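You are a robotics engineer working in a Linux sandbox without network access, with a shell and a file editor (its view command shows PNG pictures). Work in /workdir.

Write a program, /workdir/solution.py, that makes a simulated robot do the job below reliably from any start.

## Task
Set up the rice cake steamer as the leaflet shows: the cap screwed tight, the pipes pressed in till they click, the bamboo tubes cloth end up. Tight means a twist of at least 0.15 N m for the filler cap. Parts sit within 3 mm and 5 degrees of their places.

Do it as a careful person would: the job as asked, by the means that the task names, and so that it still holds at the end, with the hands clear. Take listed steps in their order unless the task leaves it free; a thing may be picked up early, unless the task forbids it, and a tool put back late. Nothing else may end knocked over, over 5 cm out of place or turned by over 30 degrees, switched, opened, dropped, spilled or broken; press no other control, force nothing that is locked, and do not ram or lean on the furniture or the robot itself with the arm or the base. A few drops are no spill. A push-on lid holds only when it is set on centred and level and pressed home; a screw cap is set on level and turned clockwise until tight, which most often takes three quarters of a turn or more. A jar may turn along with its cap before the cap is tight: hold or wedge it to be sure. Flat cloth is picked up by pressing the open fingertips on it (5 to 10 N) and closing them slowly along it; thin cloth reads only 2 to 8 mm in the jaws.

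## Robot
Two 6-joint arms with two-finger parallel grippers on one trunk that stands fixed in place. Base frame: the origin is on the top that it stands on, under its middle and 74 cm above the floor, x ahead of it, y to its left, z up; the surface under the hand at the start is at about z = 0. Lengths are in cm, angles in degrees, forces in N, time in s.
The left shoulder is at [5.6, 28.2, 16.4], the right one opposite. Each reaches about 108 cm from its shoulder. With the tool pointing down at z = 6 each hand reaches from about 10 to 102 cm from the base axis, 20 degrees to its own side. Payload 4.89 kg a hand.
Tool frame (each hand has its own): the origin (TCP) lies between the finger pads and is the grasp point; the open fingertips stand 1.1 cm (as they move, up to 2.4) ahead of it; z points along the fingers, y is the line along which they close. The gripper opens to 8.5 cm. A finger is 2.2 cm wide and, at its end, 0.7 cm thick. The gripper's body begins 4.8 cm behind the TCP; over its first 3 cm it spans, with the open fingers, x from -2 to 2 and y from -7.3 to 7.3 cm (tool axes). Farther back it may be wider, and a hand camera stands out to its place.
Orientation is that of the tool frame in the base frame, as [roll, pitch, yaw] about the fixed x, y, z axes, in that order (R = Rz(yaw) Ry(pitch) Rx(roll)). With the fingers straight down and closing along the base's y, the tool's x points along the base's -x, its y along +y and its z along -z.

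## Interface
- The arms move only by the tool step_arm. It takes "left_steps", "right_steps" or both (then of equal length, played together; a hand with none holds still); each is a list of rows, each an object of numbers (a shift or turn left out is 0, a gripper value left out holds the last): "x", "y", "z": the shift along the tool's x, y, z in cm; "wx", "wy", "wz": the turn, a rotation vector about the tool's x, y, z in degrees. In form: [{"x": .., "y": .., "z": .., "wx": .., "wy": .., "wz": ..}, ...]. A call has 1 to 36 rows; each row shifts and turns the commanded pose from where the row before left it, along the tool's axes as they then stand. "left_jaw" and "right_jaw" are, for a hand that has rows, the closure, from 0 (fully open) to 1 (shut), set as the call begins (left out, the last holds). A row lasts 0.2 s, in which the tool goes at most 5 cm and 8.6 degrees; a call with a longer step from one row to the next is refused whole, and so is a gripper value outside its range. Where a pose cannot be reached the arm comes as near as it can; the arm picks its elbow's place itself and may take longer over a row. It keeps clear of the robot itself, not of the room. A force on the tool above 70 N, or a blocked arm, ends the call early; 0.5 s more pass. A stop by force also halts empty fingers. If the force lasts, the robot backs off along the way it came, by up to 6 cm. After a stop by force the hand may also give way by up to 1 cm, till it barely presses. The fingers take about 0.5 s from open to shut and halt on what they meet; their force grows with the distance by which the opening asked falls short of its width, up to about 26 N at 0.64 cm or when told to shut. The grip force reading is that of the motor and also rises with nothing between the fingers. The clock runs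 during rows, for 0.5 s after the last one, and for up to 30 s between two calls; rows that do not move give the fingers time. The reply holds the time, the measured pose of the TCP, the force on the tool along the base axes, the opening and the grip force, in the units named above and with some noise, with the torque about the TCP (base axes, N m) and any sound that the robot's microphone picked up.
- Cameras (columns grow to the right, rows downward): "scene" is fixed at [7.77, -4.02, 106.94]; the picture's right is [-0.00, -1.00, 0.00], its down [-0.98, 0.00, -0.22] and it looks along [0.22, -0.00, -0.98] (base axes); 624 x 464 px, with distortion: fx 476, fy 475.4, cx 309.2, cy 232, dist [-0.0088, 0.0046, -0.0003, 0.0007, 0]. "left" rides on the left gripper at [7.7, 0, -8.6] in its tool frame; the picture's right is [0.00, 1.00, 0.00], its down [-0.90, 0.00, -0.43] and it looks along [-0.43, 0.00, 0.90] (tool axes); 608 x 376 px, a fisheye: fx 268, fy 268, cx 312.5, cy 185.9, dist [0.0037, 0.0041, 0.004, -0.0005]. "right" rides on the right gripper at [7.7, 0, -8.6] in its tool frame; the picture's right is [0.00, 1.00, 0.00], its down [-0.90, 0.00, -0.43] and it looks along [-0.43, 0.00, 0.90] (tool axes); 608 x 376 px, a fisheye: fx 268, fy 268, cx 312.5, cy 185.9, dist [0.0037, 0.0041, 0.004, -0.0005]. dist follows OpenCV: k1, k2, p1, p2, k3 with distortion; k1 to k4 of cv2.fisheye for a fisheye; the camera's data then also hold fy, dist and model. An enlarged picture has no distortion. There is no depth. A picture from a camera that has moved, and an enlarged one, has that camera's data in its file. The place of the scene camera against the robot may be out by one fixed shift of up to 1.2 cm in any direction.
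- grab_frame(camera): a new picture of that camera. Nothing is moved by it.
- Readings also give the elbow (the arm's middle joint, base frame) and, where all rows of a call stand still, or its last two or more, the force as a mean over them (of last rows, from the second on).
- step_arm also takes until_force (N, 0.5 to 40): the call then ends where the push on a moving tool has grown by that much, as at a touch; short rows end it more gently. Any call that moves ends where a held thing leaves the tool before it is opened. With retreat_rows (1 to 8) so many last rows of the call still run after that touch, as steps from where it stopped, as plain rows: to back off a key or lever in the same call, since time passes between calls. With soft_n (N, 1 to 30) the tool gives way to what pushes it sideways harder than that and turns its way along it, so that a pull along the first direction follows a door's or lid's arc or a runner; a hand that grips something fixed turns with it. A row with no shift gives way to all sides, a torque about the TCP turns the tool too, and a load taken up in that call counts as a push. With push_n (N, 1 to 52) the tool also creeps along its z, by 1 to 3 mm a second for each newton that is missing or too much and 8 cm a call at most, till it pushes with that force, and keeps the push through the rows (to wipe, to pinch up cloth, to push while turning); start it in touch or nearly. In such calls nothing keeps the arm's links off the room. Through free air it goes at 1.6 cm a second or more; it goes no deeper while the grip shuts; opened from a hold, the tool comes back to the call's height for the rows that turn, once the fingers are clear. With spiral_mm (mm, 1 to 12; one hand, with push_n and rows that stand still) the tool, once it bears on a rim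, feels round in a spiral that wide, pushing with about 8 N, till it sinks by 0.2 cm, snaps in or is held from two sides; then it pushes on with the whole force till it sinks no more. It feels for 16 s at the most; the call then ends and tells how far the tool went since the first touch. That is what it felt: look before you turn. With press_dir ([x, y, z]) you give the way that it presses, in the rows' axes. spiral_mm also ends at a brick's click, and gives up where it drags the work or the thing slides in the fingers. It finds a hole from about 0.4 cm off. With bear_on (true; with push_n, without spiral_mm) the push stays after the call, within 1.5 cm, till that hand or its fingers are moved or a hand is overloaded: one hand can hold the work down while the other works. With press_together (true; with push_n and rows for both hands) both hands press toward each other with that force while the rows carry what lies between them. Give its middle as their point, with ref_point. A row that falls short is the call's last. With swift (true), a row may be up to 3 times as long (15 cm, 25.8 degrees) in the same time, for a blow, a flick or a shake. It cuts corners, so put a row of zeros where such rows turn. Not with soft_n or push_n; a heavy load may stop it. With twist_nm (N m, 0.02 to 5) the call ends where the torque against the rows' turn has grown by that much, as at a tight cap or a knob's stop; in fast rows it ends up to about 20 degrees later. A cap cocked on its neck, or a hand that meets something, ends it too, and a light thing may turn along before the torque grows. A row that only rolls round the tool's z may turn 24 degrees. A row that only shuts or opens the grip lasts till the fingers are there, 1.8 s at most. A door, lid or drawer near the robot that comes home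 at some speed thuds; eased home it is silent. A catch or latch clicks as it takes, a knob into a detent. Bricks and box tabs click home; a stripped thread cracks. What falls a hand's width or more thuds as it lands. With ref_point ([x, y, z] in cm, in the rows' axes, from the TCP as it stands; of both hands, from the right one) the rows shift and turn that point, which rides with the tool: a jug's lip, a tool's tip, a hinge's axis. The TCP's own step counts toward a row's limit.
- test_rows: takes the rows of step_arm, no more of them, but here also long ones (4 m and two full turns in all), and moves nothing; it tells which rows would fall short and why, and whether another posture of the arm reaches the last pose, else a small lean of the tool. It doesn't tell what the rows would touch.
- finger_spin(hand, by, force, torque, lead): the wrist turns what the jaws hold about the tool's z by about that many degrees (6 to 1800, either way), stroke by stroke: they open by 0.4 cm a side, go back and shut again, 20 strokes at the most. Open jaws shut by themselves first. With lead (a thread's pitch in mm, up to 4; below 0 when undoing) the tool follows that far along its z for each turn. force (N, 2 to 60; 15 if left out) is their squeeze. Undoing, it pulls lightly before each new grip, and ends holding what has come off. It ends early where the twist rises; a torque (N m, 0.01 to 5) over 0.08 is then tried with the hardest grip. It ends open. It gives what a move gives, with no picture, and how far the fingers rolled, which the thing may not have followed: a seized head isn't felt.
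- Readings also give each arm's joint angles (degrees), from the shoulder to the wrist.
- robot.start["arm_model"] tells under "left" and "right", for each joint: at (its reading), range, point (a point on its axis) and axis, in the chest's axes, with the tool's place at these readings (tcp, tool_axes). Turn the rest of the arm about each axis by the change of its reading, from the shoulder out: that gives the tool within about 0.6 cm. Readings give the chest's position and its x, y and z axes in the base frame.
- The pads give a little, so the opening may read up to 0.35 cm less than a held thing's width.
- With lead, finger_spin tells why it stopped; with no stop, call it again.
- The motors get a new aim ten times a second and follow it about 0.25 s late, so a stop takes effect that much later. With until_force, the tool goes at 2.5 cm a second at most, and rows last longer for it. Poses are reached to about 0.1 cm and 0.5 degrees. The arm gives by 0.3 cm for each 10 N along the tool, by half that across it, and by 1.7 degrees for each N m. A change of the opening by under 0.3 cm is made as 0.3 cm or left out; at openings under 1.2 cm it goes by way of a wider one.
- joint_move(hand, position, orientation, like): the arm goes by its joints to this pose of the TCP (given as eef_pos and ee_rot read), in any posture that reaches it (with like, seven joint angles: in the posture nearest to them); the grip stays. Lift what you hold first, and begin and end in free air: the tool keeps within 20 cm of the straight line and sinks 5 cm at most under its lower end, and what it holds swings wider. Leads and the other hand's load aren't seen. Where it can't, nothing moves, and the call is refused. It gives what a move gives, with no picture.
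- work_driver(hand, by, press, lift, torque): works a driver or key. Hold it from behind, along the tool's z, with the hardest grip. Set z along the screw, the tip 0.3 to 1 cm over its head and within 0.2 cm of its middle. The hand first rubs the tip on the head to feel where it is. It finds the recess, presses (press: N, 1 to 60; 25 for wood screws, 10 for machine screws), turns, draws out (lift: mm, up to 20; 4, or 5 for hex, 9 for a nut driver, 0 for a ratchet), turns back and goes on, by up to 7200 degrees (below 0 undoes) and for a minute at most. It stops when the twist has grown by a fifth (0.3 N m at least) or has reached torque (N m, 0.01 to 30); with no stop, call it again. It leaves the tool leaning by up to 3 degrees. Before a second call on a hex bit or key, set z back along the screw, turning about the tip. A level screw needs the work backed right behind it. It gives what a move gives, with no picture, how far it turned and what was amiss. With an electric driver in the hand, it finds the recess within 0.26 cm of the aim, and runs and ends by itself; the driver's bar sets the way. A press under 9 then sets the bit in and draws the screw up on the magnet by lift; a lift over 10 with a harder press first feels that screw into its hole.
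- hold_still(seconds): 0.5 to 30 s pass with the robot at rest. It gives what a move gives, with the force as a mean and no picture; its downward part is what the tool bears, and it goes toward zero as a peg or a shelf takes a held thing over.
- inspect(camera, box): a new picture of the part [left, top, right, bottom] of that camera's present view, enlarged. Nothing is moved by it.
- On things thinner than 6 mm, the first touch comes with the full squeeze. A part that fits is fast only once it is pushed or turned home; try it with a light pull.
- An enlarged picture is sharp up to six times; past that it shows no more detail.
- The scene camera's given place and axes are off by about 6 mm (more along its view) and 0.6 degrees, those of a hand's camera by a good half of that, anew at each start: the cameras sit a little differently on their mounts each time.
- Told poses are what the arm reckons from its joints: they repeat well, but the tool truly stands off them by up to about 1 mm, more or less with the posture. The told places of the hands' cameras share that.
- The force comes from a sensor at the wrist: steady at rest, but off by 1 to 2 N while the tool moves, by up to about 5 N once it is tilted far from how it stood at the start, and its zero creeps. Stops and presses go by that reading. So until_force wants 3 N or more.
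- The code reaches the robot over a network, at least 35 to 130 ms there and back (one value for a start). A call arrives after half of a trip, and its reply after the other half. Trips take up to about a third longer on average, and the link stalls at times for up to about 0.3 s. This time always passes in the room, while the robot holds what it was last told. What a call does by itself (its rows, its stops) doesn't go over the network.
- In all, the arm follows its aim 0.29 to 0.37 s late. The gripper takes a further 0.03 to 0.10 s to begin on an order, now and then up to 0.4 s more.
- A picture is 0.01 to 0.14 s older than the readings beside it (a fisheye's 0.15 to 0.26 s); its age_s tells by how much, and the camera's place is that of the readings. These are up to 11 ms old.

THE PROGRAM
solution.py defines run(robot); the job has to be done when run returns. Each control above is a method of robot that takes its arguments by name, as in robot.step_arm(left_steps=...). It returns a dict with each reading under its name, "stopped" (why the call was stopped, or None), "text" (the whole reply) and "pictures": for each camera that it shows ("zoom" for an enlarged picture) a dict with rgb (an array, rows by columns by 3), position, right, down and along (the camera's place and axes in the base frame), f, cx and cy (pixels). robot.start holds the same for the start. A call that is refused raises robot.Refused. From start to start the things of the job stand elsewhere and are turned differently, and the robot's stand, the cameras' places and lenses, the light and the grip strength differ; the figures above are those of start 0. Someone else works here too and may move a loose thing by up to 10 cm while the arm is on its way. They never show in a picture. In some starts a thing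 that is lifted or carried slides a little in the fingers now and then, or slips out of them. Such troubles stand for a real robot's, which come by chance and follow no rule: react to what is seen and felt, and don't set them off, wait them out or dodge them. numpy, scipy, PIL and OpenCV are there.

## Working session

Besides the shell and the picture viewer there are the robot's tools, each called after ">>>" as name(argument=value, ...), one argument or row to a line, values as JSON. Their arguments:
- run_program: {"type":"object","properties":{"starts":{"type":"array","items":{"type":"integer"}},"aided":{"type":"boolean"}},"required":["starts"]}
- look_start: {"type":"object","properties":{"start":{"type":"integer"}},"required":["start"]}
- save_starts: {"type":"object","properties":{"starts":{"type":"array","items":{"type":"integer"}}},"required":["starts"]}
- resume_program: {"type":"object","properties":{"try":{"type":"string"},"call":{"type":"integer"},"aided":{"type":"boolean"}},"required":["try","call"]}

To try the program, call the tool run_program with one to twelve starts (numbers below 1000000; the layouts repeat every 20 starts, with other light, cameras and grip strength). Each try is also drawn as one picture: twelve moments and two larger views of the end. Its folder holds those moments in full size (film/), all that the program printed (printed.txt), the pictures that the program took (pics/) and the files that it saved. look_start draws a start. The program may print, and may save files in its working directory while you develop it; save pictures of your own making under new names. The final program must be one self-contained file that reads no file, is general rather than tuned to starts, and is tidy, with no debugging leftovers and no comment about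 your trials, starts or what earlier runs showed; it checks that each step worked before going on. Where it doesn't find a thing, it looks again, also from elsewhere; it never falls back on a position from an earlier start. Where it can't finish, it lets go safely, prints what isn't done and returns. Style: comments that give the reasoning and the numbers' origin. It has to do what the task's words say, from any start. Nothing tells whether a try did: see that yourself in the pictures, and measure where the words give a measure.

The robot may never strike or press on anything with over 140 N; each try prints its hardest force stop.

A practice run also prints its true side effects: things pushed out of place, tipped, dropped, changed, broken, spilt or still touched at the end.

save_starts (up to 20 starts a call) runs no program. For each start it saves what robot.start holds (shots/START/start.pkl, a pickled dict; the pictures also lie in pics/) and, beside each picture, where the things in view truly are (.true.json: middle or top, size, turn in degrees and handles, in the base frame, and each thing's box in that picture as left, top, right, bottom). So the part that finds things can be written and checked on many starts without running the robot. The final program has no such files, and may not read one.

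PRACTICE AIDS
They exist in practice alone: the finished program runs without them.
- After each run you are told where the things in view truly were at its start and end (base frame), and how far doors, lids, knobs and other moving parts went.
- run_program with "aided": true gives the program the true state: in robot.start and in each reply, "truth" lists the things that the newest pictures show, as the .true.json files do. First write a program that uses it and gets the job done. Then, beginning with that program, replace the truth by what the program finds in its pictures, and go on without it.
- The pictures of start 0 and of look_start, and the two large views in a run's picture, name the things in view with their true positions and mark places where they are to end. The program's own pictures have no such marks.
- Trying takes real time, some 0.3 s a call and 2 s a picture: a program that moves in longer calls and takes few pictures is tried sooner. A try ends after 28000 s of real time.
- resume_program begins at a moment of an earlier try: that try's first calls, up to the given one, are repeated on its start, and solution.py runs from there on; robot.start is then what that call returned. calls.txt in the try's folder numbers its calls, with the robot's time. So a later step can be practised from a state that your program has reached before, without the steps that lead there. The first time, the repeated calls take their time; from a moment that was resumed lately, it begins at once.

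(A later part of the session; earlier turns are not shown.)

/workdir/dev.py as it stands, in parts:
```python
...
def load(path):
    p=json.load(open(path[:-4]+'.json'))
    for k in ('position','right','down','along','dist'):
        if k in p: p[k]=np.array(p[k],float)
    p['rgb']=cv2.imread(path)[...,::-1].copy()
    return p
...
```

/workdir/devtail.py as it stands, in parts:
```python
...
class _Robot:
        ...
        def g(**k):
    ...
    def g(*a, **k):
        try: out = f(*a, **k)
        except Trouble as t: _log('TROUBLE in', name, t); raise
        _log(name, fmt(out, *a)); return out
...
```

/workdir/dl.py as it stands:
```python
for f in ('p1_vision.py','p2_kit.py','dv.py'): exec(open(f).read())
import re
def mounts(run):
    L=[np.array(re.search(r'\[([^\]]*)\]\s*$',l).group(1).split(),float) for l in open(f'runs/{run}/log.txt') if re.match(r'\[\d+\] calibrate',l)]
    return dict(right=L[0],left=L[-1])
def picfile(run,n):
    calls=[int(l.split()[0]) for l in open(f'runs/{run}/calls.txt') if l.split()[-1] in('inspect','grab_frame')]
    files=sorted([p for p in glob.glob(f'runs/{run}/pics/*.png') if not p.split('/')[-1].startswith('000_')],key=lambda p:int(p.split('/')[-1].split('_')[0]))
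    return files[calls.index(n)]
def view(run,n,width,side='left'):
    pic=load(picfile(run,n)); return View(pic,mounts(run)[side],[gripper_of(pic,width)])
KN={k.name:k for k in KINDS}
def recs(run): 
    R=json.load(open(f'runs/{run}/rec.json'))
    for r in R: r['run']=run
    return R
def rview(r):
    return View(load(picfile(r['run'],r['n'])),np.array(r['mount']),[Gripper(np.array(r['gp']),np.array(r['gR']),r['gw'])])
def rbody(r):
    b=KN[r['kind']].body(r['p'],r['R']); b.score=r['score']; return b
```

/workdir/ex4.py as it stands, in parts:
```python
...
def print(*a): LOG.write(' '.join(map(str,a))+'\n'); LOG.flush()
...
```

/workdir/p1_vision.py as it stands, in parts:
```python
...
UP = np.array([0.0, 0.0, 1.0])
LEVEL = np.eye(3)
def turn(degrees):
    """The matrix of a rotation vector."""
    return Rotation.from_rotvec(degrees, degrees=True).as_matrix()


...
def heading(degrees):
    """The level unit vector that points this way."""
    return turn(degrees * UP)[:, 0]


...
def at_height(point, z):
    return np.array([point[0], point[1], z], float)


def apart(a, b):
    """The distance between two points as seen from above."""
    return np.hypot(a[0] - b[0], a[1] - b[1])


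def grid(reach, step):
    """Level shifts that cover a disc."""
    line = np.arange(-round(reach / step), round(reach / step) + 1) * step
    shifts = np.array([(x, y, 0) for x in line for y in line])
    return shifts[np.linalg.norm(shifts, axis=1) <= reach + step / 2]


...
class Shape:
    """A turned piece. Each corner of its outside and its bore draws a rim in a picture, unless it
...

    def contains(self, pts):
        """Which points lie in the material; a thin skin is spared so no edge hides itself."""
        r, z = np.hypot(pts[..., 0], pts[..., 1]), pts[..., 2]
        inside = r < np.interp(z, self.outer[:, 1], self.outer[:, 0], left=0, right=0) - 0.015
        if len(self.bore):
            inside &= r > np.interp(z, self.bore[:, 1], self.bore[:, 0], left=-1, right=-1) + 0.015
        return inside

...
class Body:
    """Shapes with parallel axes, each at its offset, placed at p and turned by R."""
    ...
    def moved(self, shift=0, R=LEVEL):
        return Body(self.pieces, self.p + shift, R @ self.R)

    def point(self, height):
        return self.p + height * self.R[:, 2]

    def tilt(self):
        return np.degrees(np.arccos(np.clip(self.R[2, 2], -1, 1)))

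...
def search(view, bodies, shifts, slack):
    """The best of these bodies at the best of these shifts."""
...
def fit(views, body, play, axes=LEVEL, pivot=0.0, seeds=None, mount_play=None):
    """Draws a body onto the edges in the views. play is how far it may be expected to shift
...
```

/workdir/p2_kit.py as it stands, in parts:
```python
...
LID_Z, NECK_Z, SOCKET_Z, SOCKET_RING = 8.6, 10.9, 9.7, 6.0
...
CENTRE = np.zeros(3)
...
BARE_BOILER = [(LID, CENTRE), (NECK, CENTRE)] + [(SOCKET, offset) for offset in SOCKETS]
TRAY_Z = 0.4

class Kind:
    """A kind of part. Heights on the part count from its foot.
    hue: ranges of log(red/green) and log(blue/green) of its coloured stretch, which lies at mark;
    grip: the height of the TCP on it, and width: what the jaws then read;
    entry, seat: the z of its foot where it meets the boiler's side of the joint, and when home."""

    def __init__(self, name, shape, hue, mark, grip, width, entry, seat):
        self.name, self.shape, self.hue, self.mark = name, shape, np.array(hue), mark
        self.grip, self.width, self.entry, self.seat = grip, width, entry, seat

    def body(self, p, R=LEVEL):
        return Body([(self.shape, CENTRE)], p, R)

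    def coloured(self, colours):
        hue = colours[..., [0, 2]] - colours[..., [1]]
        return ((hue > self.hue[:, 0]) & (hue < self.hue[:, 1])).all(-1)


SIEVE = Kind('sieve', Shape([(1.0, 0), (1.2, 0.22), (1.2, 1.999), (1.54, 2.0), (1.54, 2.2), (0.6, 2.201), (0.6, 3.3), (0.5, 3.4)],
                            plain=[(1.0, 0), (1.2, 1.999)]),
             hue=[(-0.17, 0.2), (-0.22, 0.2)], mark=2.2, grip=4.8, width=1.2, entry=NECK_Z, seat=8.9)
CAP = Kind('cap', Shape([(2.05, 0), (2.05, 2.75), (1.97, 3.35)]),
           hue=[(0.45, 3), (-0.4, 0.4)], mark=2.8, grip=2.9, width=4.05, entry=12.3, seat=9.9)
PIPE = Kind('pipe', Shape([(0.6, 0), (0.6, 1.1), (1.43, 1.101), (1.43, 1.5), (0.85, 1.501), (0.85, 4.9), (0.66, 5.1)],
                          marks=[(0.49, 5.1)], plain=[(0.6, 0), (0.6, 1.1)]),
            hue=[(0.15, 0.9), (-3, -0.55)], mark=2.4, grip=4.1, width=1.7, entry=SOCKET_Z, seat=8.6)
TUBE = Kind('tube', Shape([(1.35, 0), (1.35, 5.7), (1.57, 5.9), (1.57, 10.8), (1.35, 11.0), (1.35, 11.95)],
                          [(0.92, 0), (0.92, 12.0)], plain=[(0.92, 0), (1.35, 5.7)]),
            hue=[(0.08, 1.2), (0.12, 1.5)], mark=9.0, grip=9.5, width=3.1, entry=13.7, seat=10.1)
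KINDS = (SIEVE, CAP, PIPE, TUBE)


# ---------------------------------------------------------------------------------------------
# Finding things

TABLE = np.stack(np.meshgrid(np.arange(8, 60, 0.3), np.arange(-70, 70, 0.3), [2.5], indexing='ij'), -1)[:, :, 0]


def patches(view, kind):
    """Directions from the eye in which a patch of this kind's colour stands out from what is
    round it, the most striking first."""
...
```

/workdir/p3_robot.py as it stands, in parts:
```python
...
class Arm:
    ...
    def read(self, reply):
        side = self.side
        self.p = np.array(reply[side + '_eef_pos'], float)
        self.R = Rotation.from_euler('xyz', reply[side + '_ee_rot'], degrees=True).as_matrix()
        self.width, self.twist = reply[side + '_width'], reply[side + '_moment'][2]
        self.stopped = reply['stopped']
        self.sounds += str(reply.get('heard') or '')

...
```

>>> run_program(
  starts=[1,2,3,4,9,18],
  aided=true,
)

```text
start 1: the program ran to its end; ended at 283 s after 153 calls; force stops 0; side effects: none; picture: runs/019_start1/film.png
truly, at the start (base frame, cm): tin boiler middle [29.7, -12.4, 5.5], turned -88.0 degrees; bamboo tube middle [32.8, -32.5, 6.4], turned -90.0 degrees; bamboo tube middle [32.9, -41.0, 6.4], turned -90.0 degrees; bamboo tube middle [32.9, -49.5, 6.4], turned -90.0 degrees; filler sieve middle [27.3, 14.5, 2.1], turned -98.0 degrees; steam pipe middle [40.2, 26.2, 3.1], turned -98.0 degrees; steam pipe middle [38.9, 17.8, 3.1], turned -98.0 degrees; steam pipe middle [37.7, 9.4, 3.1], turned -98.0 degrees; filler cap middle [28.8, 24.3, 2.1], turned -98.0 degrees; steamer leaflet middle [60.6, -13.4, 13.3], turned -90.0 degrees; beige parts tray middle [35.0, 18.4, 0.8], turned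 -98.0 degrees; yellow t-shirt middle [46.0, 48.3, 2.6], its own corners (two of the hem, then the upper outer ends) [[42.5, 50.0, 0.2], [41.1, 48.1, 0.2], [45.9, 39.6, 0.1], [37.3, 58.0, 0.1]], the middle of its top edge [47.0, 53.6, 0.2], 24% lying open; beige peg tray middle [32.9, -41.0, 1.1], turned -90.0 degrees
truly, at the end (base frame, cm): tin boiler middle [29.7, -12.4, 5.5], turned -88.0 degrees; bamboo tube middle [32.8, -32.5, 6.4], turned -90.0 degrees; bamboo tube middle [32.9, -40.9, 6.4], turned -80.0 degrees; bamboo tube middle [28.7, -47.4, 1.9], turned -34.0 degrees; filler sieve middle [29.1, -8.0, 10.2], turned -104.0 degrees; steam pipe middle [33.1, 8.8, 3.0], turned -106.0 degrees; steam pipe middle [28.4, 22.0, 1.6], turned -150.0 degrees; steam pipe middle [37.7, 9.3, 3.1], turned -99.0 degrees; filler cap middle [31.5, -5.4, 10.6], turned -42.0 degrees; beige peg tray middle [32.9, -41.0, 1.1], turned -90.0 degrees; yellow t-shirt middle [46.0, 48.3, 2.6], its own corners (two of the hem, then the upper outer ends) [[42.5, 50.0, 0.2], [41.1, 48.1, 0.2], [45.9, 39.6, 0.1], [37.3, 58.0, 0.1]], the middle of its top edge [47.0, 53.6, 0.2], 24% lying open

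start 2: the program ran to its end; ended at 276 s after 145 calls; force stops 0; side effects: none; picture: runs/019_start2/film.png
truly, at the start (base frame, cm): tin boiler middle [36.2, 1.9, 5.5], turned -93.0 degrees; bamboo tube middle [35.2, -20.3, 6.4], turned -84.0 degrees; bamboo tube middle [36.1, -28.7, 6.4], turned -84.0 degrees; bamboo tube middle [37.1, -37.2, 6.4], turned -84.0 degrees; filler sieve middle [32.2, 30.4, 2.1], turned -100.0 degrees; steam pipe middle [45.4, 41.8, 3.1], turned -100.0 degrees; steam pipe middle [43.9, 33.5, 3.1], turned -100.0 degrees; steam pipe middle [42.5, 25.1, 3.1], turned -100.0 degrees; filler cap middle [33.9, 40.3, 2.1], turned -100.0 degrees; steamer leaflet middle [65.6, 1.6, 13.3], turned -90.0 degrees; yellow t-shirt middle [51.0, 63.3, 2.6], its own corners (two of the hem, then the upper outer ends) [[47.5, 65.0, 0.2], [46.1, 63.1, 0.2], [50.9, 54.6, 0.1], [42.3, 73.0, 0.1]], the middle of its top edge [52.0, 68.6, 0.2], 24% lying open; beige parts tray middle [40.0, 34.2, 0.8], turned -100.0 degrees; beige peg tray middle [36.1, -28.7, 1.1], turned -84.0 degrees
truly, at the end (base frame, cm): tin boiler middle [36.2, 1.9, 5.5], turned -93.0 degrees; bamboo tube middle [26.2, -14.1, 2.2], turned 17.0 degrees; bamboo tube middle [36.1, -28.7, 6.4], turned -84.0 degrees; bamboo tube middle [31.8, -12.5, 2.2], turned -19.0 degrees; filler sieve middle [32.6, 27.9, 2.1], turned -102.0 degrees; steam pipe middle [45.4, 41.8, 3.1], turned -100.0 degrees; steam pipe middle [42.4, 6.6, 11.1], turned -101.0 degrees; steam pipe middle [37.9, 21.5, 1.7], turned 122.0 degrees; filler cap middle [38.5, 33.5, 2.1], turned -103.0 degrees; beige parts tray middle [40.0, 34.1, 0.8], turned -100.0 degrees; beige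 peg tray middle [36.1, -28.7, 1.1], turned -84.0 degrees; yellow t-shirt middle [51.0, 63.3, 2.6], its own corners (two of the hem, then the upper outer ends) [[47.5, 65.0, 0.2], [46.1, 63.1, 0.2], [50.9, 54.6, 0.1], [42.3, 73.0, 0.1]], the middle of its top edge [52.0, 68.6, 0.2], 24% lying open

start 3: the program ran to its end; ended at 284 s after 151 calls; force stops 0; side effects: none; picture: runs/019_start3/film.png
truly, at the start (base frame, cm): tin boiler middle [32.5, -8.0, 5.5], turned -86.0 degrees; bamboo tube middle [32.5, -29.8, 6.4], turned -88.0 degrees; bamboo tube middle [32.8, -38.3, 6.4], turned -88.0 degrees; bamboo tube middle [33.1, -46.8, 6.4], turned -88.0 degrees; filler sieve middle [26.6, 20.3, 2.1], turned -103.0 degrees; steam pipe middle [40.4, 30.9, 3.1], turned -103.0 degrees; steam pipe middle [38.4, 22.6, 3.1], turned -103.0 degrees; steam pipe middle [36.5, 14.4, 3.1], turned -103.0 degrees; filler cap middle [28.9, 30.0, 2.1], turned -103.0 degrees; steamer leaflet middle [60.7, -9.5, 13.3], turned -90.0 degrees; yellow t-shirt middle [46.0, 53.3, 2.6], its own corners (two of the hem, then the upper outer ends) [[42.5, 55.0, 0.2], [41.1, 53.1, 0.2], [45.9, 44.6, 0.1], [37.3, 63.0, 0.1]], the middle of its top edge [47.0, 58.6, 0.2], 24% lying open
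truly, at the end (base frame, cm): tin boiler middle [32.5, -8.0, 5.5], turned -86.0 degrees; bamboo tube middle [32.4, -29.8, 6.4], turned -76.0 degrees; bamboo tube middle [25.8, -35.4, 1.9], turned -45.0 degrees; bamboo tube middle [-3.9, -21.9, 1.5], turned -2.0 degrees; filler sieve middle [25.4, 32.3, 1.9], turned 45.0 degrees; steam pipe middle [29.4, 13.5, 1.6], turned 151.0 degrees; steam pipe middle [13.2, -21.3, 1.2], turned 80.0 degrees; steam pipe middle [36.5, 14.4, 3.1], turned -103.0 degrees; filler cap middle [32.0, 10.9, 2.6], turned -85.0 degrees; beige peg tray middle [32.8, -38.3, 1.1], turned -88.0 degrees; yellow t-shirt middle [46.0, 53.3, 2.6], its own corners (two of the hem, then the upper outer ends) [[42.5, 55.0, 0.2], [41.1, 53.1, 0.2], [45.9, 44.6, 0.1], [37.3, 63.0, 0.1]], the middle of its top edge [47.0, 58.6, 0.2], 24% lying open; beige parts tray middle [34.5, 23.5, 0.8], turned -103.0 degrees

start 4: the program ran to its end; ended at 310 s after 155 calls; force stops 0; side effects: none; picture: runs/019_start4/film.png
truly, at the start (base frame, cm): tin boiler middle [28.9, -8.9, 5.5], turned -88.0 degrees; bamboo tube middle [29.7, -31.9, 6.4], turned -79.0 degrees; bamboo tube middle [31.3, -40.2, 6.4], turned -79.0 degrees; bamboo tube middle [32.8, -48.6, 6.4], turned -79.0 degrees; filler sieve middle [28.1, 18.8, 2.1], turned -102.0 degrees; steam pipe middle [41.7, 29.7, 3.1], turned -102.0 degrees; steam pipe middle [39.9, 21.4, 3.1], turned -102.0 degrees; steam pipe middle [38.2, 13.1, 3.1], turned -102.0 degrees; filler cap middle [30.2, 28.6, 2.1], turned -102.0 degrees; steamer leaflet middle [60.6, -8.4, 13.3], turned -90.0 degrees; beige peg tray middle [31.3, -40.2, 1.1], turned -79.0 degrees; yellow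 t-shirt middle [46.0, 53.3, 2.6], its own corners (two of the hem, then the upper outer ends) [[42.5, 55.0, 0.2], [41.1, 53.1, 0.2], [45.9, 44.6, 0.1], [37.3, 63.0, 0.1]], the middle of its top edge [47.0, 58.6, 0.2], 24% lying open; beige parts tray middle [36.0, 22.2, 0.8], turned -102.0 degrees
truly, at the end (base frame, cm): tin boiler middle [28.9, -8.9, 5.5], turned -88.0 degrees; bamboo tube middle [29.7, -31.9, 6.4], turned -79.0 degrees; bamboo tube middle [8.5, 9.9, 1.5], turned 53.0 degrees; bamboo tube middle [33.6, -33.9, 6.4], turned -64.0 degrees; filler sieve middle [28.8, 12.7, 1.9], turned -98.0 degrees; steam pipe middle [43.0, -5.0, 1.2], turned -9.0 degrees; steam pipe middle [38.7, -0.4, 1.2], turned -43.0 degrees; steam pipe middle [38.2, 13.1, 3.1], turned -102.0 degrees; filler cap middle [29.0, -2.4, 10.2], turned -102.0 degrees; beige peg tray middle [31.3, -40.2, 1.1], turned -79.0 degrees; yellow t-shirt middle [46.0, 53.3, 2.6], its own corners (two of the hem, then the upper outer ends) [[42.5, 55.0, 0.2], [41.1, 53.1, 0.2], [45.9, 44.6, 0.1], [37.3, 63.0, 0.1]], the middle of its top edge [47.0, 58.6, 0.2], 24% lying open; beige parts tray middle [36.0, 22.2, 0.8], turned -102.0 degrees

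start 9: the program ran to its end; ended at 287 s after 157 calls; force stops 0; side effects: none; picture: runs/019_start9/film.png
truly, at the start (base frame, cm): tin boiler middle [31.1, -12.7, 5.5], turned -93.0 degrees; bamboo tube middle [31.5, -35.4, 6.4], turned -90.0 degrees; bamboo tube middle [31.5, -43.9, 6.4], turned -90.0 degrees; bamboo tube middle [31.4, -52.4, 6.4], turned -90.0 degrees; filler sieve middle [25.4, 15.2, 2.1], turned -101.0 degrees; steam pipe middle [38.8, 26.4, 3.1], turned -101.0 degrees; steam pipe middle [37.1, 18.0, 3.1], turned -101.0 degrees; steam pipe middle [35.5, 9.7, 3.1], turned -101.0 degrees; filler cap middle [27.3, 25.1, 2.1], turned -101.0 degrees; steamer leaflet middle [60.6, -13.4, 13.3], turned -90.0 degrees; beige parts tray middle [33.2, 18.8, 0.8], turned -101.0 degrees; yellow t-shirt middle [46.0, 48.3, 2.6], its own corners (two of the hem, then the upper outer ends) [[42.5, 50.0, 0.2], [41.1, 48.1, 0.2], [45.9, 39.6, 0.1], [37.3, 58.0, 0.1]], the middle of its top edge [47.0, 53.6, 0.2], 24% lying open; beige peg tray middle [31.5, -43.9, 1.1], turned -90.0 degrees
truly, at the end (base frame, cm): tin boiler middle [31.1, -12.7, 5.5], turned -93.0 degrees; bamboo tube middle [31.6, -35.4, 6.4], turned -90.0 degrees; bamboo tube middle [32.5, -40.5, 6.4], turned -85.0 degrees; bamboo tube middle [25.2, -38.6, 1.9], turned -103.0 degrees; filler sieve middle [25.7, 13.4, 2.1], turned -101.0 degrees; steam pipe middle [48.3, 1.5, 1.2], turned -27.0 degrees; steam pipe middle [10.4, 13.9, 1.2], turned -121.0 degrees; steam pipe middle [35.5, 9.7, 3.1], turned -101.0 degrees; filler cap middle [29.0, 8.6, 2.1], turned -102.0 degrees; beige peg tray middle [31.5, -43.9, 1.1], turned -90.0 degrees; yellow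 t-shirt middle [46.0, 48.3, 2.6], its own corners (two of the hem, then the upper outer ends) [[42.5, 50.0, 0.2], [41.1, 48.1, 0.2], [45.9, 39.6, 0.1], [37.3, 58.0, 0.1]], the middle of its top edge [47.0, 53.6, 0.2], 24% lying open

start 18: the program ran to its end; ended at 277 s after 155 calls; force stops 0; side effects: none; picture: runs/019_start18/film.png
truly, at the start (base frame, cm): tin boiler middle [33.3, -3.3, 5.5], turned -98.0 degrees; bamboo tube middle [36.8, -24.5, 6.4], turned -87.0 degrees; bamboo tube middle [37.3, -33.0, 6.4], turned -87.0 degrees; bamboo tube middle [37.8, -41.5, 6.4], turned -87.0 degrees; filler sieve middle [31.6, 24.6, 2.1], turned -100.0 degrees; steam pipe middle [44.8, 35.9, 3.1], turned -100.0 degrees; steam pipe middle [43.3, 27.6, 3.1], turned -100.0 degrees; steam pipe middle [41.9, 19.2, 3.1], turned -100.0 degrees; filler cap middle [33.4, 34.4, 2.1], turned -100.0 degrees; steamer leaflet middle [65.6, -3.4, 13.3], turned -90.0 degrees; yellow t-shirt middle [51.0, 58.3, 2.6], its own corners (two of the hem, then the upper outer ends) [[47.5, 60.0, 0.2], [46.1, 58.1, 0.2], [50.9, 49.6, 0.1], [42.3, 68.0, 0.1]], the middle of its top edge [52.0, 63.6, 0.2], 24% lying open; beige parts tray middle [39.4, 28.3, 0.8], turned -100.0 degrees; beige peg tray middle [37.3, -33.0, 1.1], turned -87.0 degrees
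truly, at the end (base frame, cm): tin boiler middle [33.3, -3.3, 5.5], turned -98.0 degrees; bamboo tube middle [36.4, -14.7, 2.0], turned -24.0 degrees; bamboo tube middle [36.6, -31.5, 6.4], turned -86.0 degrees; bamboo tube middle [38.7, -19.5, 6.4], turned -75.0 degrees; filler sieve middle [31.6, 24.0, 2.1], turned -105.0 degrees; steam pipe middle [35.0, 43.1, 1.9], turned -154.0 degrees; steam pipe middle [43.3, 27.6, 3.1], turned -100.0 degrees; steam pipe middle [28.3, 23.5, 1.6], turned -147.0 degrees; filler cap middle [48.9, 8.1, 1.7], turned 109.0 degrees; beige peg tray middle [36.6, -31.4, 1.1], turned -87.0 degrees; beige parts tray middle [39.4, 28.3, 0.8], turned -100.0 degrees; yellow t-shirt middle [51.0, 58.3, 2.6], its own corners (two of the hem, then the upper outer ends) [[47.5, 60.0, 0.2], [46.1, 58.1, 0.2], [50.9, 49.6, 0.1], [42.3, 68.0, 0.1]], the middle of its top edge [52.0, 63.6, 0.2], 24% lying open
```

```bash
cd /workdir && cat > t.py <<'E'
exec(open('dl.py').read())
import os
ims=[]
for s in (1,2,3,4,9,18):
    run=f'019_start{s}'; D=json.load(open(f'runs/{run}/drops.json'))
    print(s,[(t['name'].split()[-1],t['centre'],t['tilt'],t['yaw']) for t in D[-1]['truth'] if t['name'].split()[-1] in('sieve','cap') or t['name'].split()[-1] in ('pipe','tube') and t['tilt']])
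    ims.append(cv2.imread(picfile(run,D[0]['n'])))
print([t for t in D[-1]['truth'] if t['name']=='steam pipe'][0])
sc=cv2.imread(picfile('019_start3',json.load(open('runs/019_start3/drops.json'))[-1]['n']))
cv2.imwrite('view/a.png',np.vstack([np.hstack([ims[0],ims[2]]),np.hstack([ims[3],cv2.resize(sc,(608,452))[38:414]])]))
E
python3 t.py
```

```text
1 [('tube', [28.7, -47.4, 1.9], 90, -34.0), ('sieve', [29.1, -8.0, 10.2], 0, -104.0), ('pipe', [28.4, 22.0, 1.6], 100, -150.0), ('cap', [31.5, -5.4, 10.6], 90, -42.0)]
2 [('tube', [26.2, -14.1, 2.2], 97, 17.0), ('tube', [31.8, -12.5, 2.2], 82, -19.0), ('sieve', [32.6, 27.9, 2.1], 0, -102.0), ('pipe', [37.9, 21.5, 1.7], 103, 122.0), ('cap', [38.5, 33.5, 2.1], 0, -103.0)]
3 [('tube', [25.8, -35.4, 1.9], 90, -45.0), ('tube', [-3.9, -21.9, 1.5], 90, -2.0), ('sieve', [25.4, 32.3, 1.9], 80, 45.0), ('pipe', [29.4, 13.5, 1.6], 100, 151.0), ('pipe', [13.2, -21.3, 1.2], 100, 80.0), ('cap', [32.0, 10.9, 2.6], 17, -85.0)]
4 [('tube', [8.5, 9.9, 1.5], 90, 53.0), ('sieve', [28.8, 12.7, 1.9], 80, -98.0), ('pipe', [43.0, -5.0, 1.2], 100, -9.0), ('pipe', [38.7, -0.4, 1.2], 100, -43.0), ('cap', [29.0, -2.4, 10.2], 0, -102.0)]
9 [('tube', [25.2, -38.6, 1.9], 90, -103.0), ('sieve', [25.7, 13.4, 2.1], 0, -101.0), ('pipe', [48.3, 1.5, 1.2], 100, -27.0), ('pipe', [10.4, 13.9, 1.2], 100, -121.0), ('cap', [29.0, 8.6, 2.1], 0, -102.0)]
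18 [('tube', [36.4, -14.7, 2.0], 96, -24.0), ('sieve', [31.6, 24.0, 2.1], 0, -105.0), ('pipe', [35.0, 43.1, 1.9], 90, -154.0), ('pipe', [28.3, 23.5, 1.6], 100, -147.0), ('cap', [48.9, 8.1, 1.7], 180, 109.0)]
{'name': 'steam pipe', 'centre': [35.0, 43.1, 1.9], 'size': [2.9, 2.9, 5.1], 'yaw': -154.0, 'tilt': 90, 'foot_top_z': [-0.1, 3.9]}
```

View /workdir/view/a.png

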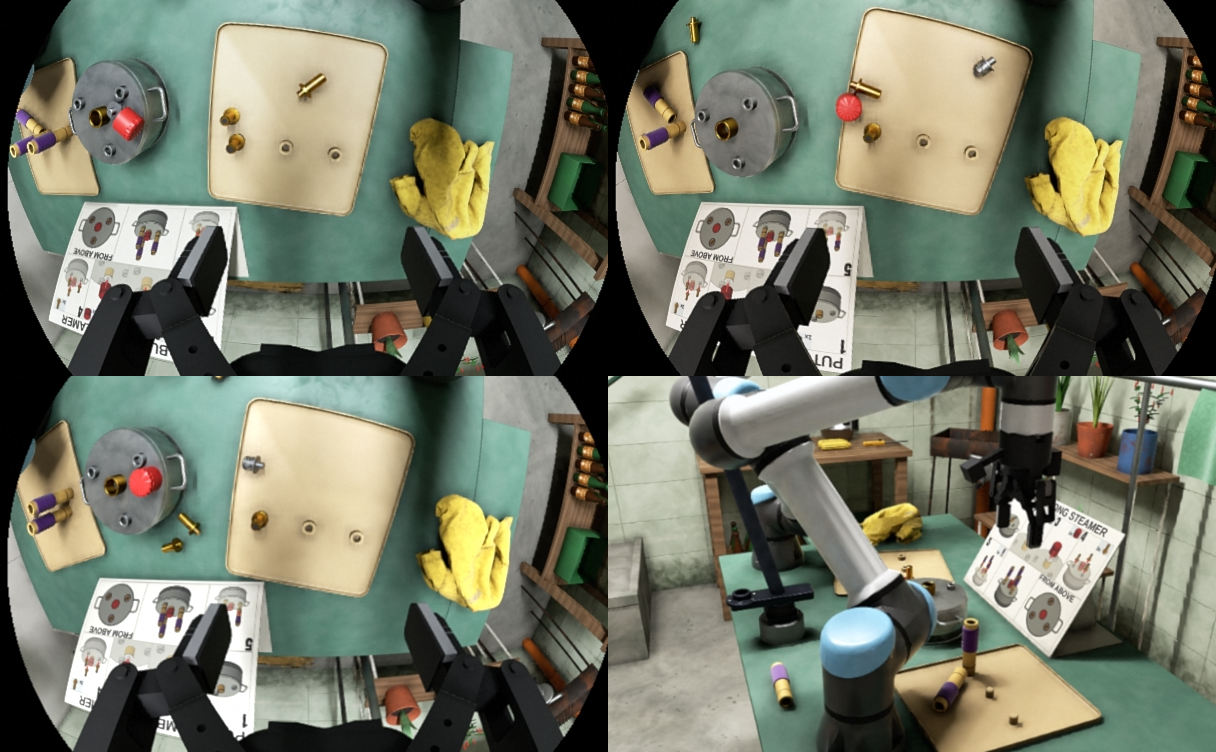

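```bash
cd /workdir
python3 - <<'E'
s=open('p1_vision.py').read()
def rep(a,b):
    global s
    assert s.count(a)==1,(s.count(a),a); s=s.replace(a,b)
rep("""    def point(self, height):""","""    def turned(self, R, pivot):
        \"\"\"Turned about the point of its axis at the height pivot.\"\"\"
        return self.moved(pivot * (self.R - R @ self.R)[:, 2], R)

    def point(self, height):""")
rep("""    def contains(self, pts):
        local = (pts - self.p) @ self.R
""","""    def lowest(self):
        r, z = self.pieces[0][0].outer.T
        return self.p[2] + np.min(z * self.R[2, 2] - r * np.hypot(*self.R[:2, 2]))

    def contains(self, pts):
        local = (pts - self.p) @ self.R
""")
open('p1_vision.py','w').write(s)

s=open('p2_kit.py').read()
a=s.index("class Kind:")
s=s[:a]+'''class Kind:
    """A kind of part. Heights on the part count from its foot.
    hue: ranges of log(red/green) and log(blue/green) of its coloured stretch, which lies at mark;
    grip: the height of the TCP on it, and width: what the jaws then read;
    entry, seat: the z of its foot where it meets the boiler's side of the joint, and when home;
    lying: its tilt when it lies on its side."""

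    def __init__(self, name, shape, hue, mark, grip, width, entry, seat, lying):
        self.name, self.shape, self.hue, self.mark = name, shape, np.array(hue), mark
        self.grip, self.width, self.entry, self.seat, self.lying = grip, width, entry, seat, lying

    def body(self, p, R=LEVEL):
        return Body([(self.shape, CENTRE)], p, R)

    def resting(self, place, R):
        """The part turned by R, resting at the height of this place with its mark over it."""
        body = self.body(CENTRE, R)
        return body.moved(place - at_height(body.point(self.mark), body.lowest()))

    def fallen(self):
        """The ways in which it may have come to rest: standing, leaning on a rim, or lying."""
        leans = [16 * heading(a) for a in range(0, 360, 45)]
        leans += [self.lying * heading(a) for a in range(0, 360, 10)]
        return [LEVEL] + [turn(lean) for lean in leans]

    def coloured(self, colours):
        hue = colours[..., [0, 2]] - colours[..., [1]]
        return ((hue > self.hue[:, 0]) & (hue < self.hue[:, 1])).all(-1)


# Each grip has the fingertips just clear of a flange or the table, for the longest hold.
SIEVE = Kind('sieve', Shape([(1.0, 0), (1.2, 0.22), (1.2, 1.999), (1.54, 2.0), (1.54, 2.2),
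                             (0.6, 2.201), (0.6, 3.3), (0.5, 3.4)], plain=[(1.0, 0), (1.2, 1.999)]),
             hue=[(-0.17, 0.2), (-0.22, 0.2)], mark=2.2, grip=4.75, width=1.2,
             entry=NECK_Z, seat=8.9, lying=80)
CAP = Kind('cap', Shape([(2.05, 0), (2.05, 2.75), (1.97, 3.35)]),
           hue=[(0.45, 3), (-0.4, 0.4)], mark=2.4, grip=2.9, width=4.05,
           entry=12.3, seat=9.9, lying=90)
PIPE = Kind('pipe', Shape([(0.6, 0), (0.6, 1.1), (1.43, 1.101), (1.43, 1.5), (0.85, 1.501),
                           (0.85, 4.9), (0.66, 5.1)], marks=[(0.49, 5.1)], plain=[(0.6, 0), (0.6, 1.1)]),
            hue=[(0.15, 0.9), (-3, -0.55)], mark=2.4, grip=4.1, width=1.7,
            entry=SOCKET_Z, seat=8.6, lying=100)
TUBE = Kind('tube', Shape([(1.35, 0), (1.35, 5.7), (1.57, 5.9), (1.57, 10.8), (1.35, 11.0),
                           (1.35, 11.95)], [(0.92, 0), (0.92, 12.0)], plain=[(0.92, 0), (1.35, 5.7)]),
            hue=[(0.08, 1.2), (0.12, 1.5)], mark=8.7, grip=9.5, width=3.1,
            entry=13.7, seat=10.1, lying=90)
KINDS = (SIEVE, CAP, PIPE, TUBE)


# ---------------------------------------------------------------------------------------------
# Finding things

TABLE = np.moveaxis(np.mgrid[4:62:0.3, -70:70:0.3, 2.5:3][..., 0], 0, -1)   # at the parts' height


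def patches(view, kind):
    """Directions from the eye in which a patch of this kind's colour stands out from what is
    round it, the most striking first."""
    colours = view.colours(TABLE)
    around = cv2.medianBlur((colours * 45).astype(np.uint8), 27) / 45
    change = colours - around
    shade = change.mean(-1)
    striking = np.linalg.norm(change - shade[..., None], axis=-1) + 0.15 * np.maximum(shade, 0)
    weight = ndimage.gaussian_filter(np.minimum(striking, 0.2) * kind.coloured(colours), 3)
    peaks = (weight == ndimage.maximum_filter(weight, 9)) & (weight > 0.015)
    return TABLE[peaks][np.argsort(-weight[peaks])] - view.eye


def ranked(found):
    """The likeliest first, and only one to a place."""
    found = sorted(found, key=lambda body: -body.score)
    middles = [body.point(body.pieces[0][0].height / 2) for body in found]
    return [b for i, b in enumerate(found) if all(apart(middles[i], m) > 2 for m in middles[:i])]


def guesses(view, kind, turns=(LEVEL,)):
    """Poses at which parts of this kind, turned in one of these ways, may rest."""
    found = []
    resting = [kind.resting(TRAY_Z * UP, R) for R in turns]
    for ray in patches(view, kind)[:40]:
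        marks = [body.point(kind.mark) - view.eye for body in resting]
        bodies = [body.moved(ray * mark[2] / ray[2] - mark) for body, mark in zip(resting, marks)]
        found.append(search(view, bodies, grid(1.6, 0.2), 0.15))
    return ranked(found)


def pin_down(view, guess, reach):
    """A part near the guess and turned as it is, fitted in a close picture."""
    rough = search(view, [guess], grid(reach, 0.12), 0.1)
    return fit([view], rough, (0.3, 0.3, 0.08, 0.5, 0.5, 1))[0]


def pin_down_fallen(view, guess, reach):
    """The same for a part whose height and direction are only roughly known."""
    middle = guess.pieces[0][0].height / 2
    tips = [turn(guess.R @ tip) for tip in grid(9, 3)]
    rough = search(view, [guess.turned(R, middle) for R in tips], grid(reach, 0.12), 0.1)
    return fit([view], rough, (0.3, 0.3, 0.3, 4, 4, 4), pivot=middle)[0]


def pin_down_boiler(view, guess, reach, turns):
    """The boiler near the guess, shifted by up to reach and turned by one of the turns."""
    rough = search(view, [guess.moved(R=turn(a * UP)) for a in turns], grid(reach, 0.15), 0.1)
    return fit([view], rough, (0.3, 0.3, 0.1, 0.2, 0.2, 1.5), pivot=LID_Z)[0]


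def bare_spot(view, near):
    """A plain stretch of table or tray, a hand wide, as close as may be to this place."""
    colours = ndimage.gaussian_filter(view.colours(TABLE), (1, 1, 0))
    edges = np.linalg.norm(np.gradient(colours, axis=(0, 1)), axis=(0, -1))
    cost = ndimage.maximum_filter(edges, 45) + 0.002 * np.linalg.norm(TABLE - near, axis=-1)
    cost[(colours.max(-1) < 3.5) | (np.linalg.norm(TABLE - near, axis=-1) > 22)] = np.inf
    return at_height(TABLE[np.unravel_index(cost.argmin(), cost.shape)], TRAY_Z)
'''
open('p2_kit.py','w').write(s)
E
cat > t_fall.py <<'E'
exec(open('dl.py').read())
import time,sys
from multiprocessing import Pool
NM={'sieve':'filler sieve','cap':'filler cap','pipe':'steam pipe','tube':'bamboo tube'}
def one(a):
    s,k,i=a; k=KN[k]; run=f'019_start{s}'; D=json.load(open(f'runs/{run}/drops.json')); d=D[i]
    T={tuple(t['centre']):t for e in D for t in e['truth']}.values(); B=[t for t in T if t['name']=='tin boiler'][0]
    T=[t for t in T if t['name']==NM[k.name] and t['centre'][2]<8]
    v=view(run,d['n'],8.5,d['side']); v.screens.append(Body(BARE_BOILER,at_height(B['centre'],0))); t0=time.time()
    G=[g for g in guesses(v,k,k.fallen()) if apart(g.p,B['centre'])>9]
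    o=[]
    for t in T:
        m=[(j,g) for j,g in enumerate(G) if apart(g.point(k.shape.height/2),t['centre'])<1.5]
        o.append(f"t{t['tilt']}@{t['centre'][0]:.0f},{t['centre'][1]:.0f}:"+(f'#{m[0][0]} {m[0][1].score:.2f} t{m[0][1].tilt():.0f}' if m else '-'))
    F=[g for g in G if all(apart(g.point(k.shape.height/2),t['centre'])>=1.5 for t in T)][:1]
    return f'{s} {k.name} L{i} '+' | '.join(o)+' F '+' '.join(f'{g.score:.2f}@{g.p[0]:.0f},{g.p[1]:.0f}' for g in F)+f' {time.time()-t0:.0f}s'
if __name__=='__main__':
    jobs=[(s,k,i) for k in ('sieve','cap','pipe','tube') for s in (1,2,3,4,9,18) for i in ((5,) if k=='tube' else (0,))]
    for l in Pool(6).map(one,jobs): print(l)
E
nproc; OMP_NUM_THREADS=1 python3 t_fall.py
```

```text
2
1 sieve L0  F 0.48@21,-18 54s
2 sieve L0 t0@33,28:#0 0.48 t16 F 0.39@56,-6 56s
3 sieve L0 t80@25,32:#9 0.31 t16 F 0.38@62,-6 53s
4 sieve L0 t80@29,13:#7 0.34 t0 F 0.47@62,-5 54s
9 sieve L0 t0@26,13:#1 0.44 t16 F 0.44@64,8 52s
18 sieve L0 t0@32,24:#0 0.53 t16 F 0.52@42,-7 52s
1 cap L0  F 0.34@55,-30 3s
2 cap L0 t0@38,34:#0 0.61 t16 F 0.31@59,-15 3s
3 cap L0 t17@32,11:#0 0.54 t16 F 0.34@55,-26 8s
4 cap L0  F 0.32@55,-25 3s
9 cap L0 t0@29,9:#0 0.63 t16 F 0.34@55,-30 9s
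18 cap L0 t180@49,8:#0 0.58 t0 F 0.30@60,-20 5s
1 pipe L0 t0@33,9:#1 0.41 t0 | t100@28,22:#10 0.23 t16 | t0@38,9:#0 0.45 t0 F 0.37@35,-59 23s
2 pipe L0 t0@45,42:#0 0.42 t0 | t103@38,22:#2 0.29 t100 F 0.35@51,59 5s
3 pipe L0 t100@29,14:#5 0.27 t100 | t100@13,-21:#15 0.19 t100 | t0@36,14:#0 0.40 t0 F 0.31@46,44 26s
4 pipe L0 t100@43,-5:#1 0.42 t100 | t100@39,-0:#12 0.24 t16 | t0@38,13:#0 0.43 t0 F 0.36@30,-48 22s
9 pipe L0 t100@48,2:#20 0.16 t100 | t100@10,14:- | t0@36,10:#0 0.43 t0 F 0.39@46,43 30s
18 pipe L0 t90@35,43:#22 0.21 t100 | t0@43,28:#1 0.44 t0 | t100@28,24:#7 0.30 t100 F 0.47@42,19 34s
1 tube L5 t0@33,-32:#1 0.45 t0 | t0@33,-41:#0 0.50 t0 | t90@29,-47:#2 0.35 t90 F 0.27@55,3 9s
2 tube L5 t97@26,-14:#1 0.33 t90 | t0@36,-29:#0 0.46 t0 | t82@32,-12:- F  5s
3 tube L5 t0@32,-30:#0 0.44 t0 | t90@26,-35:#1 0.34 t90 | t90@-4,-22:- F 0.33@57,6 12s
4 tube L5 t0@30,-32:#0 0.52 t0 | t90@8,10:#1 0.47 t90 | t0@34,-34:#2 0.46 t0 F 0.22@53,8 13s
9 tube L5 t0@32,-35:#0 0.51 t0 | t0@32,-40:#1 0.47 t0 | t90@25,-39:#2 0.39 t90 F 0.25@55,3 9s
18 tube L5 t96@36,-15:- | t0@37,-32:#1 0.42 t0 | t0@39,-20:#0 0.51 t0 F 0.19@10,-62 6s
```

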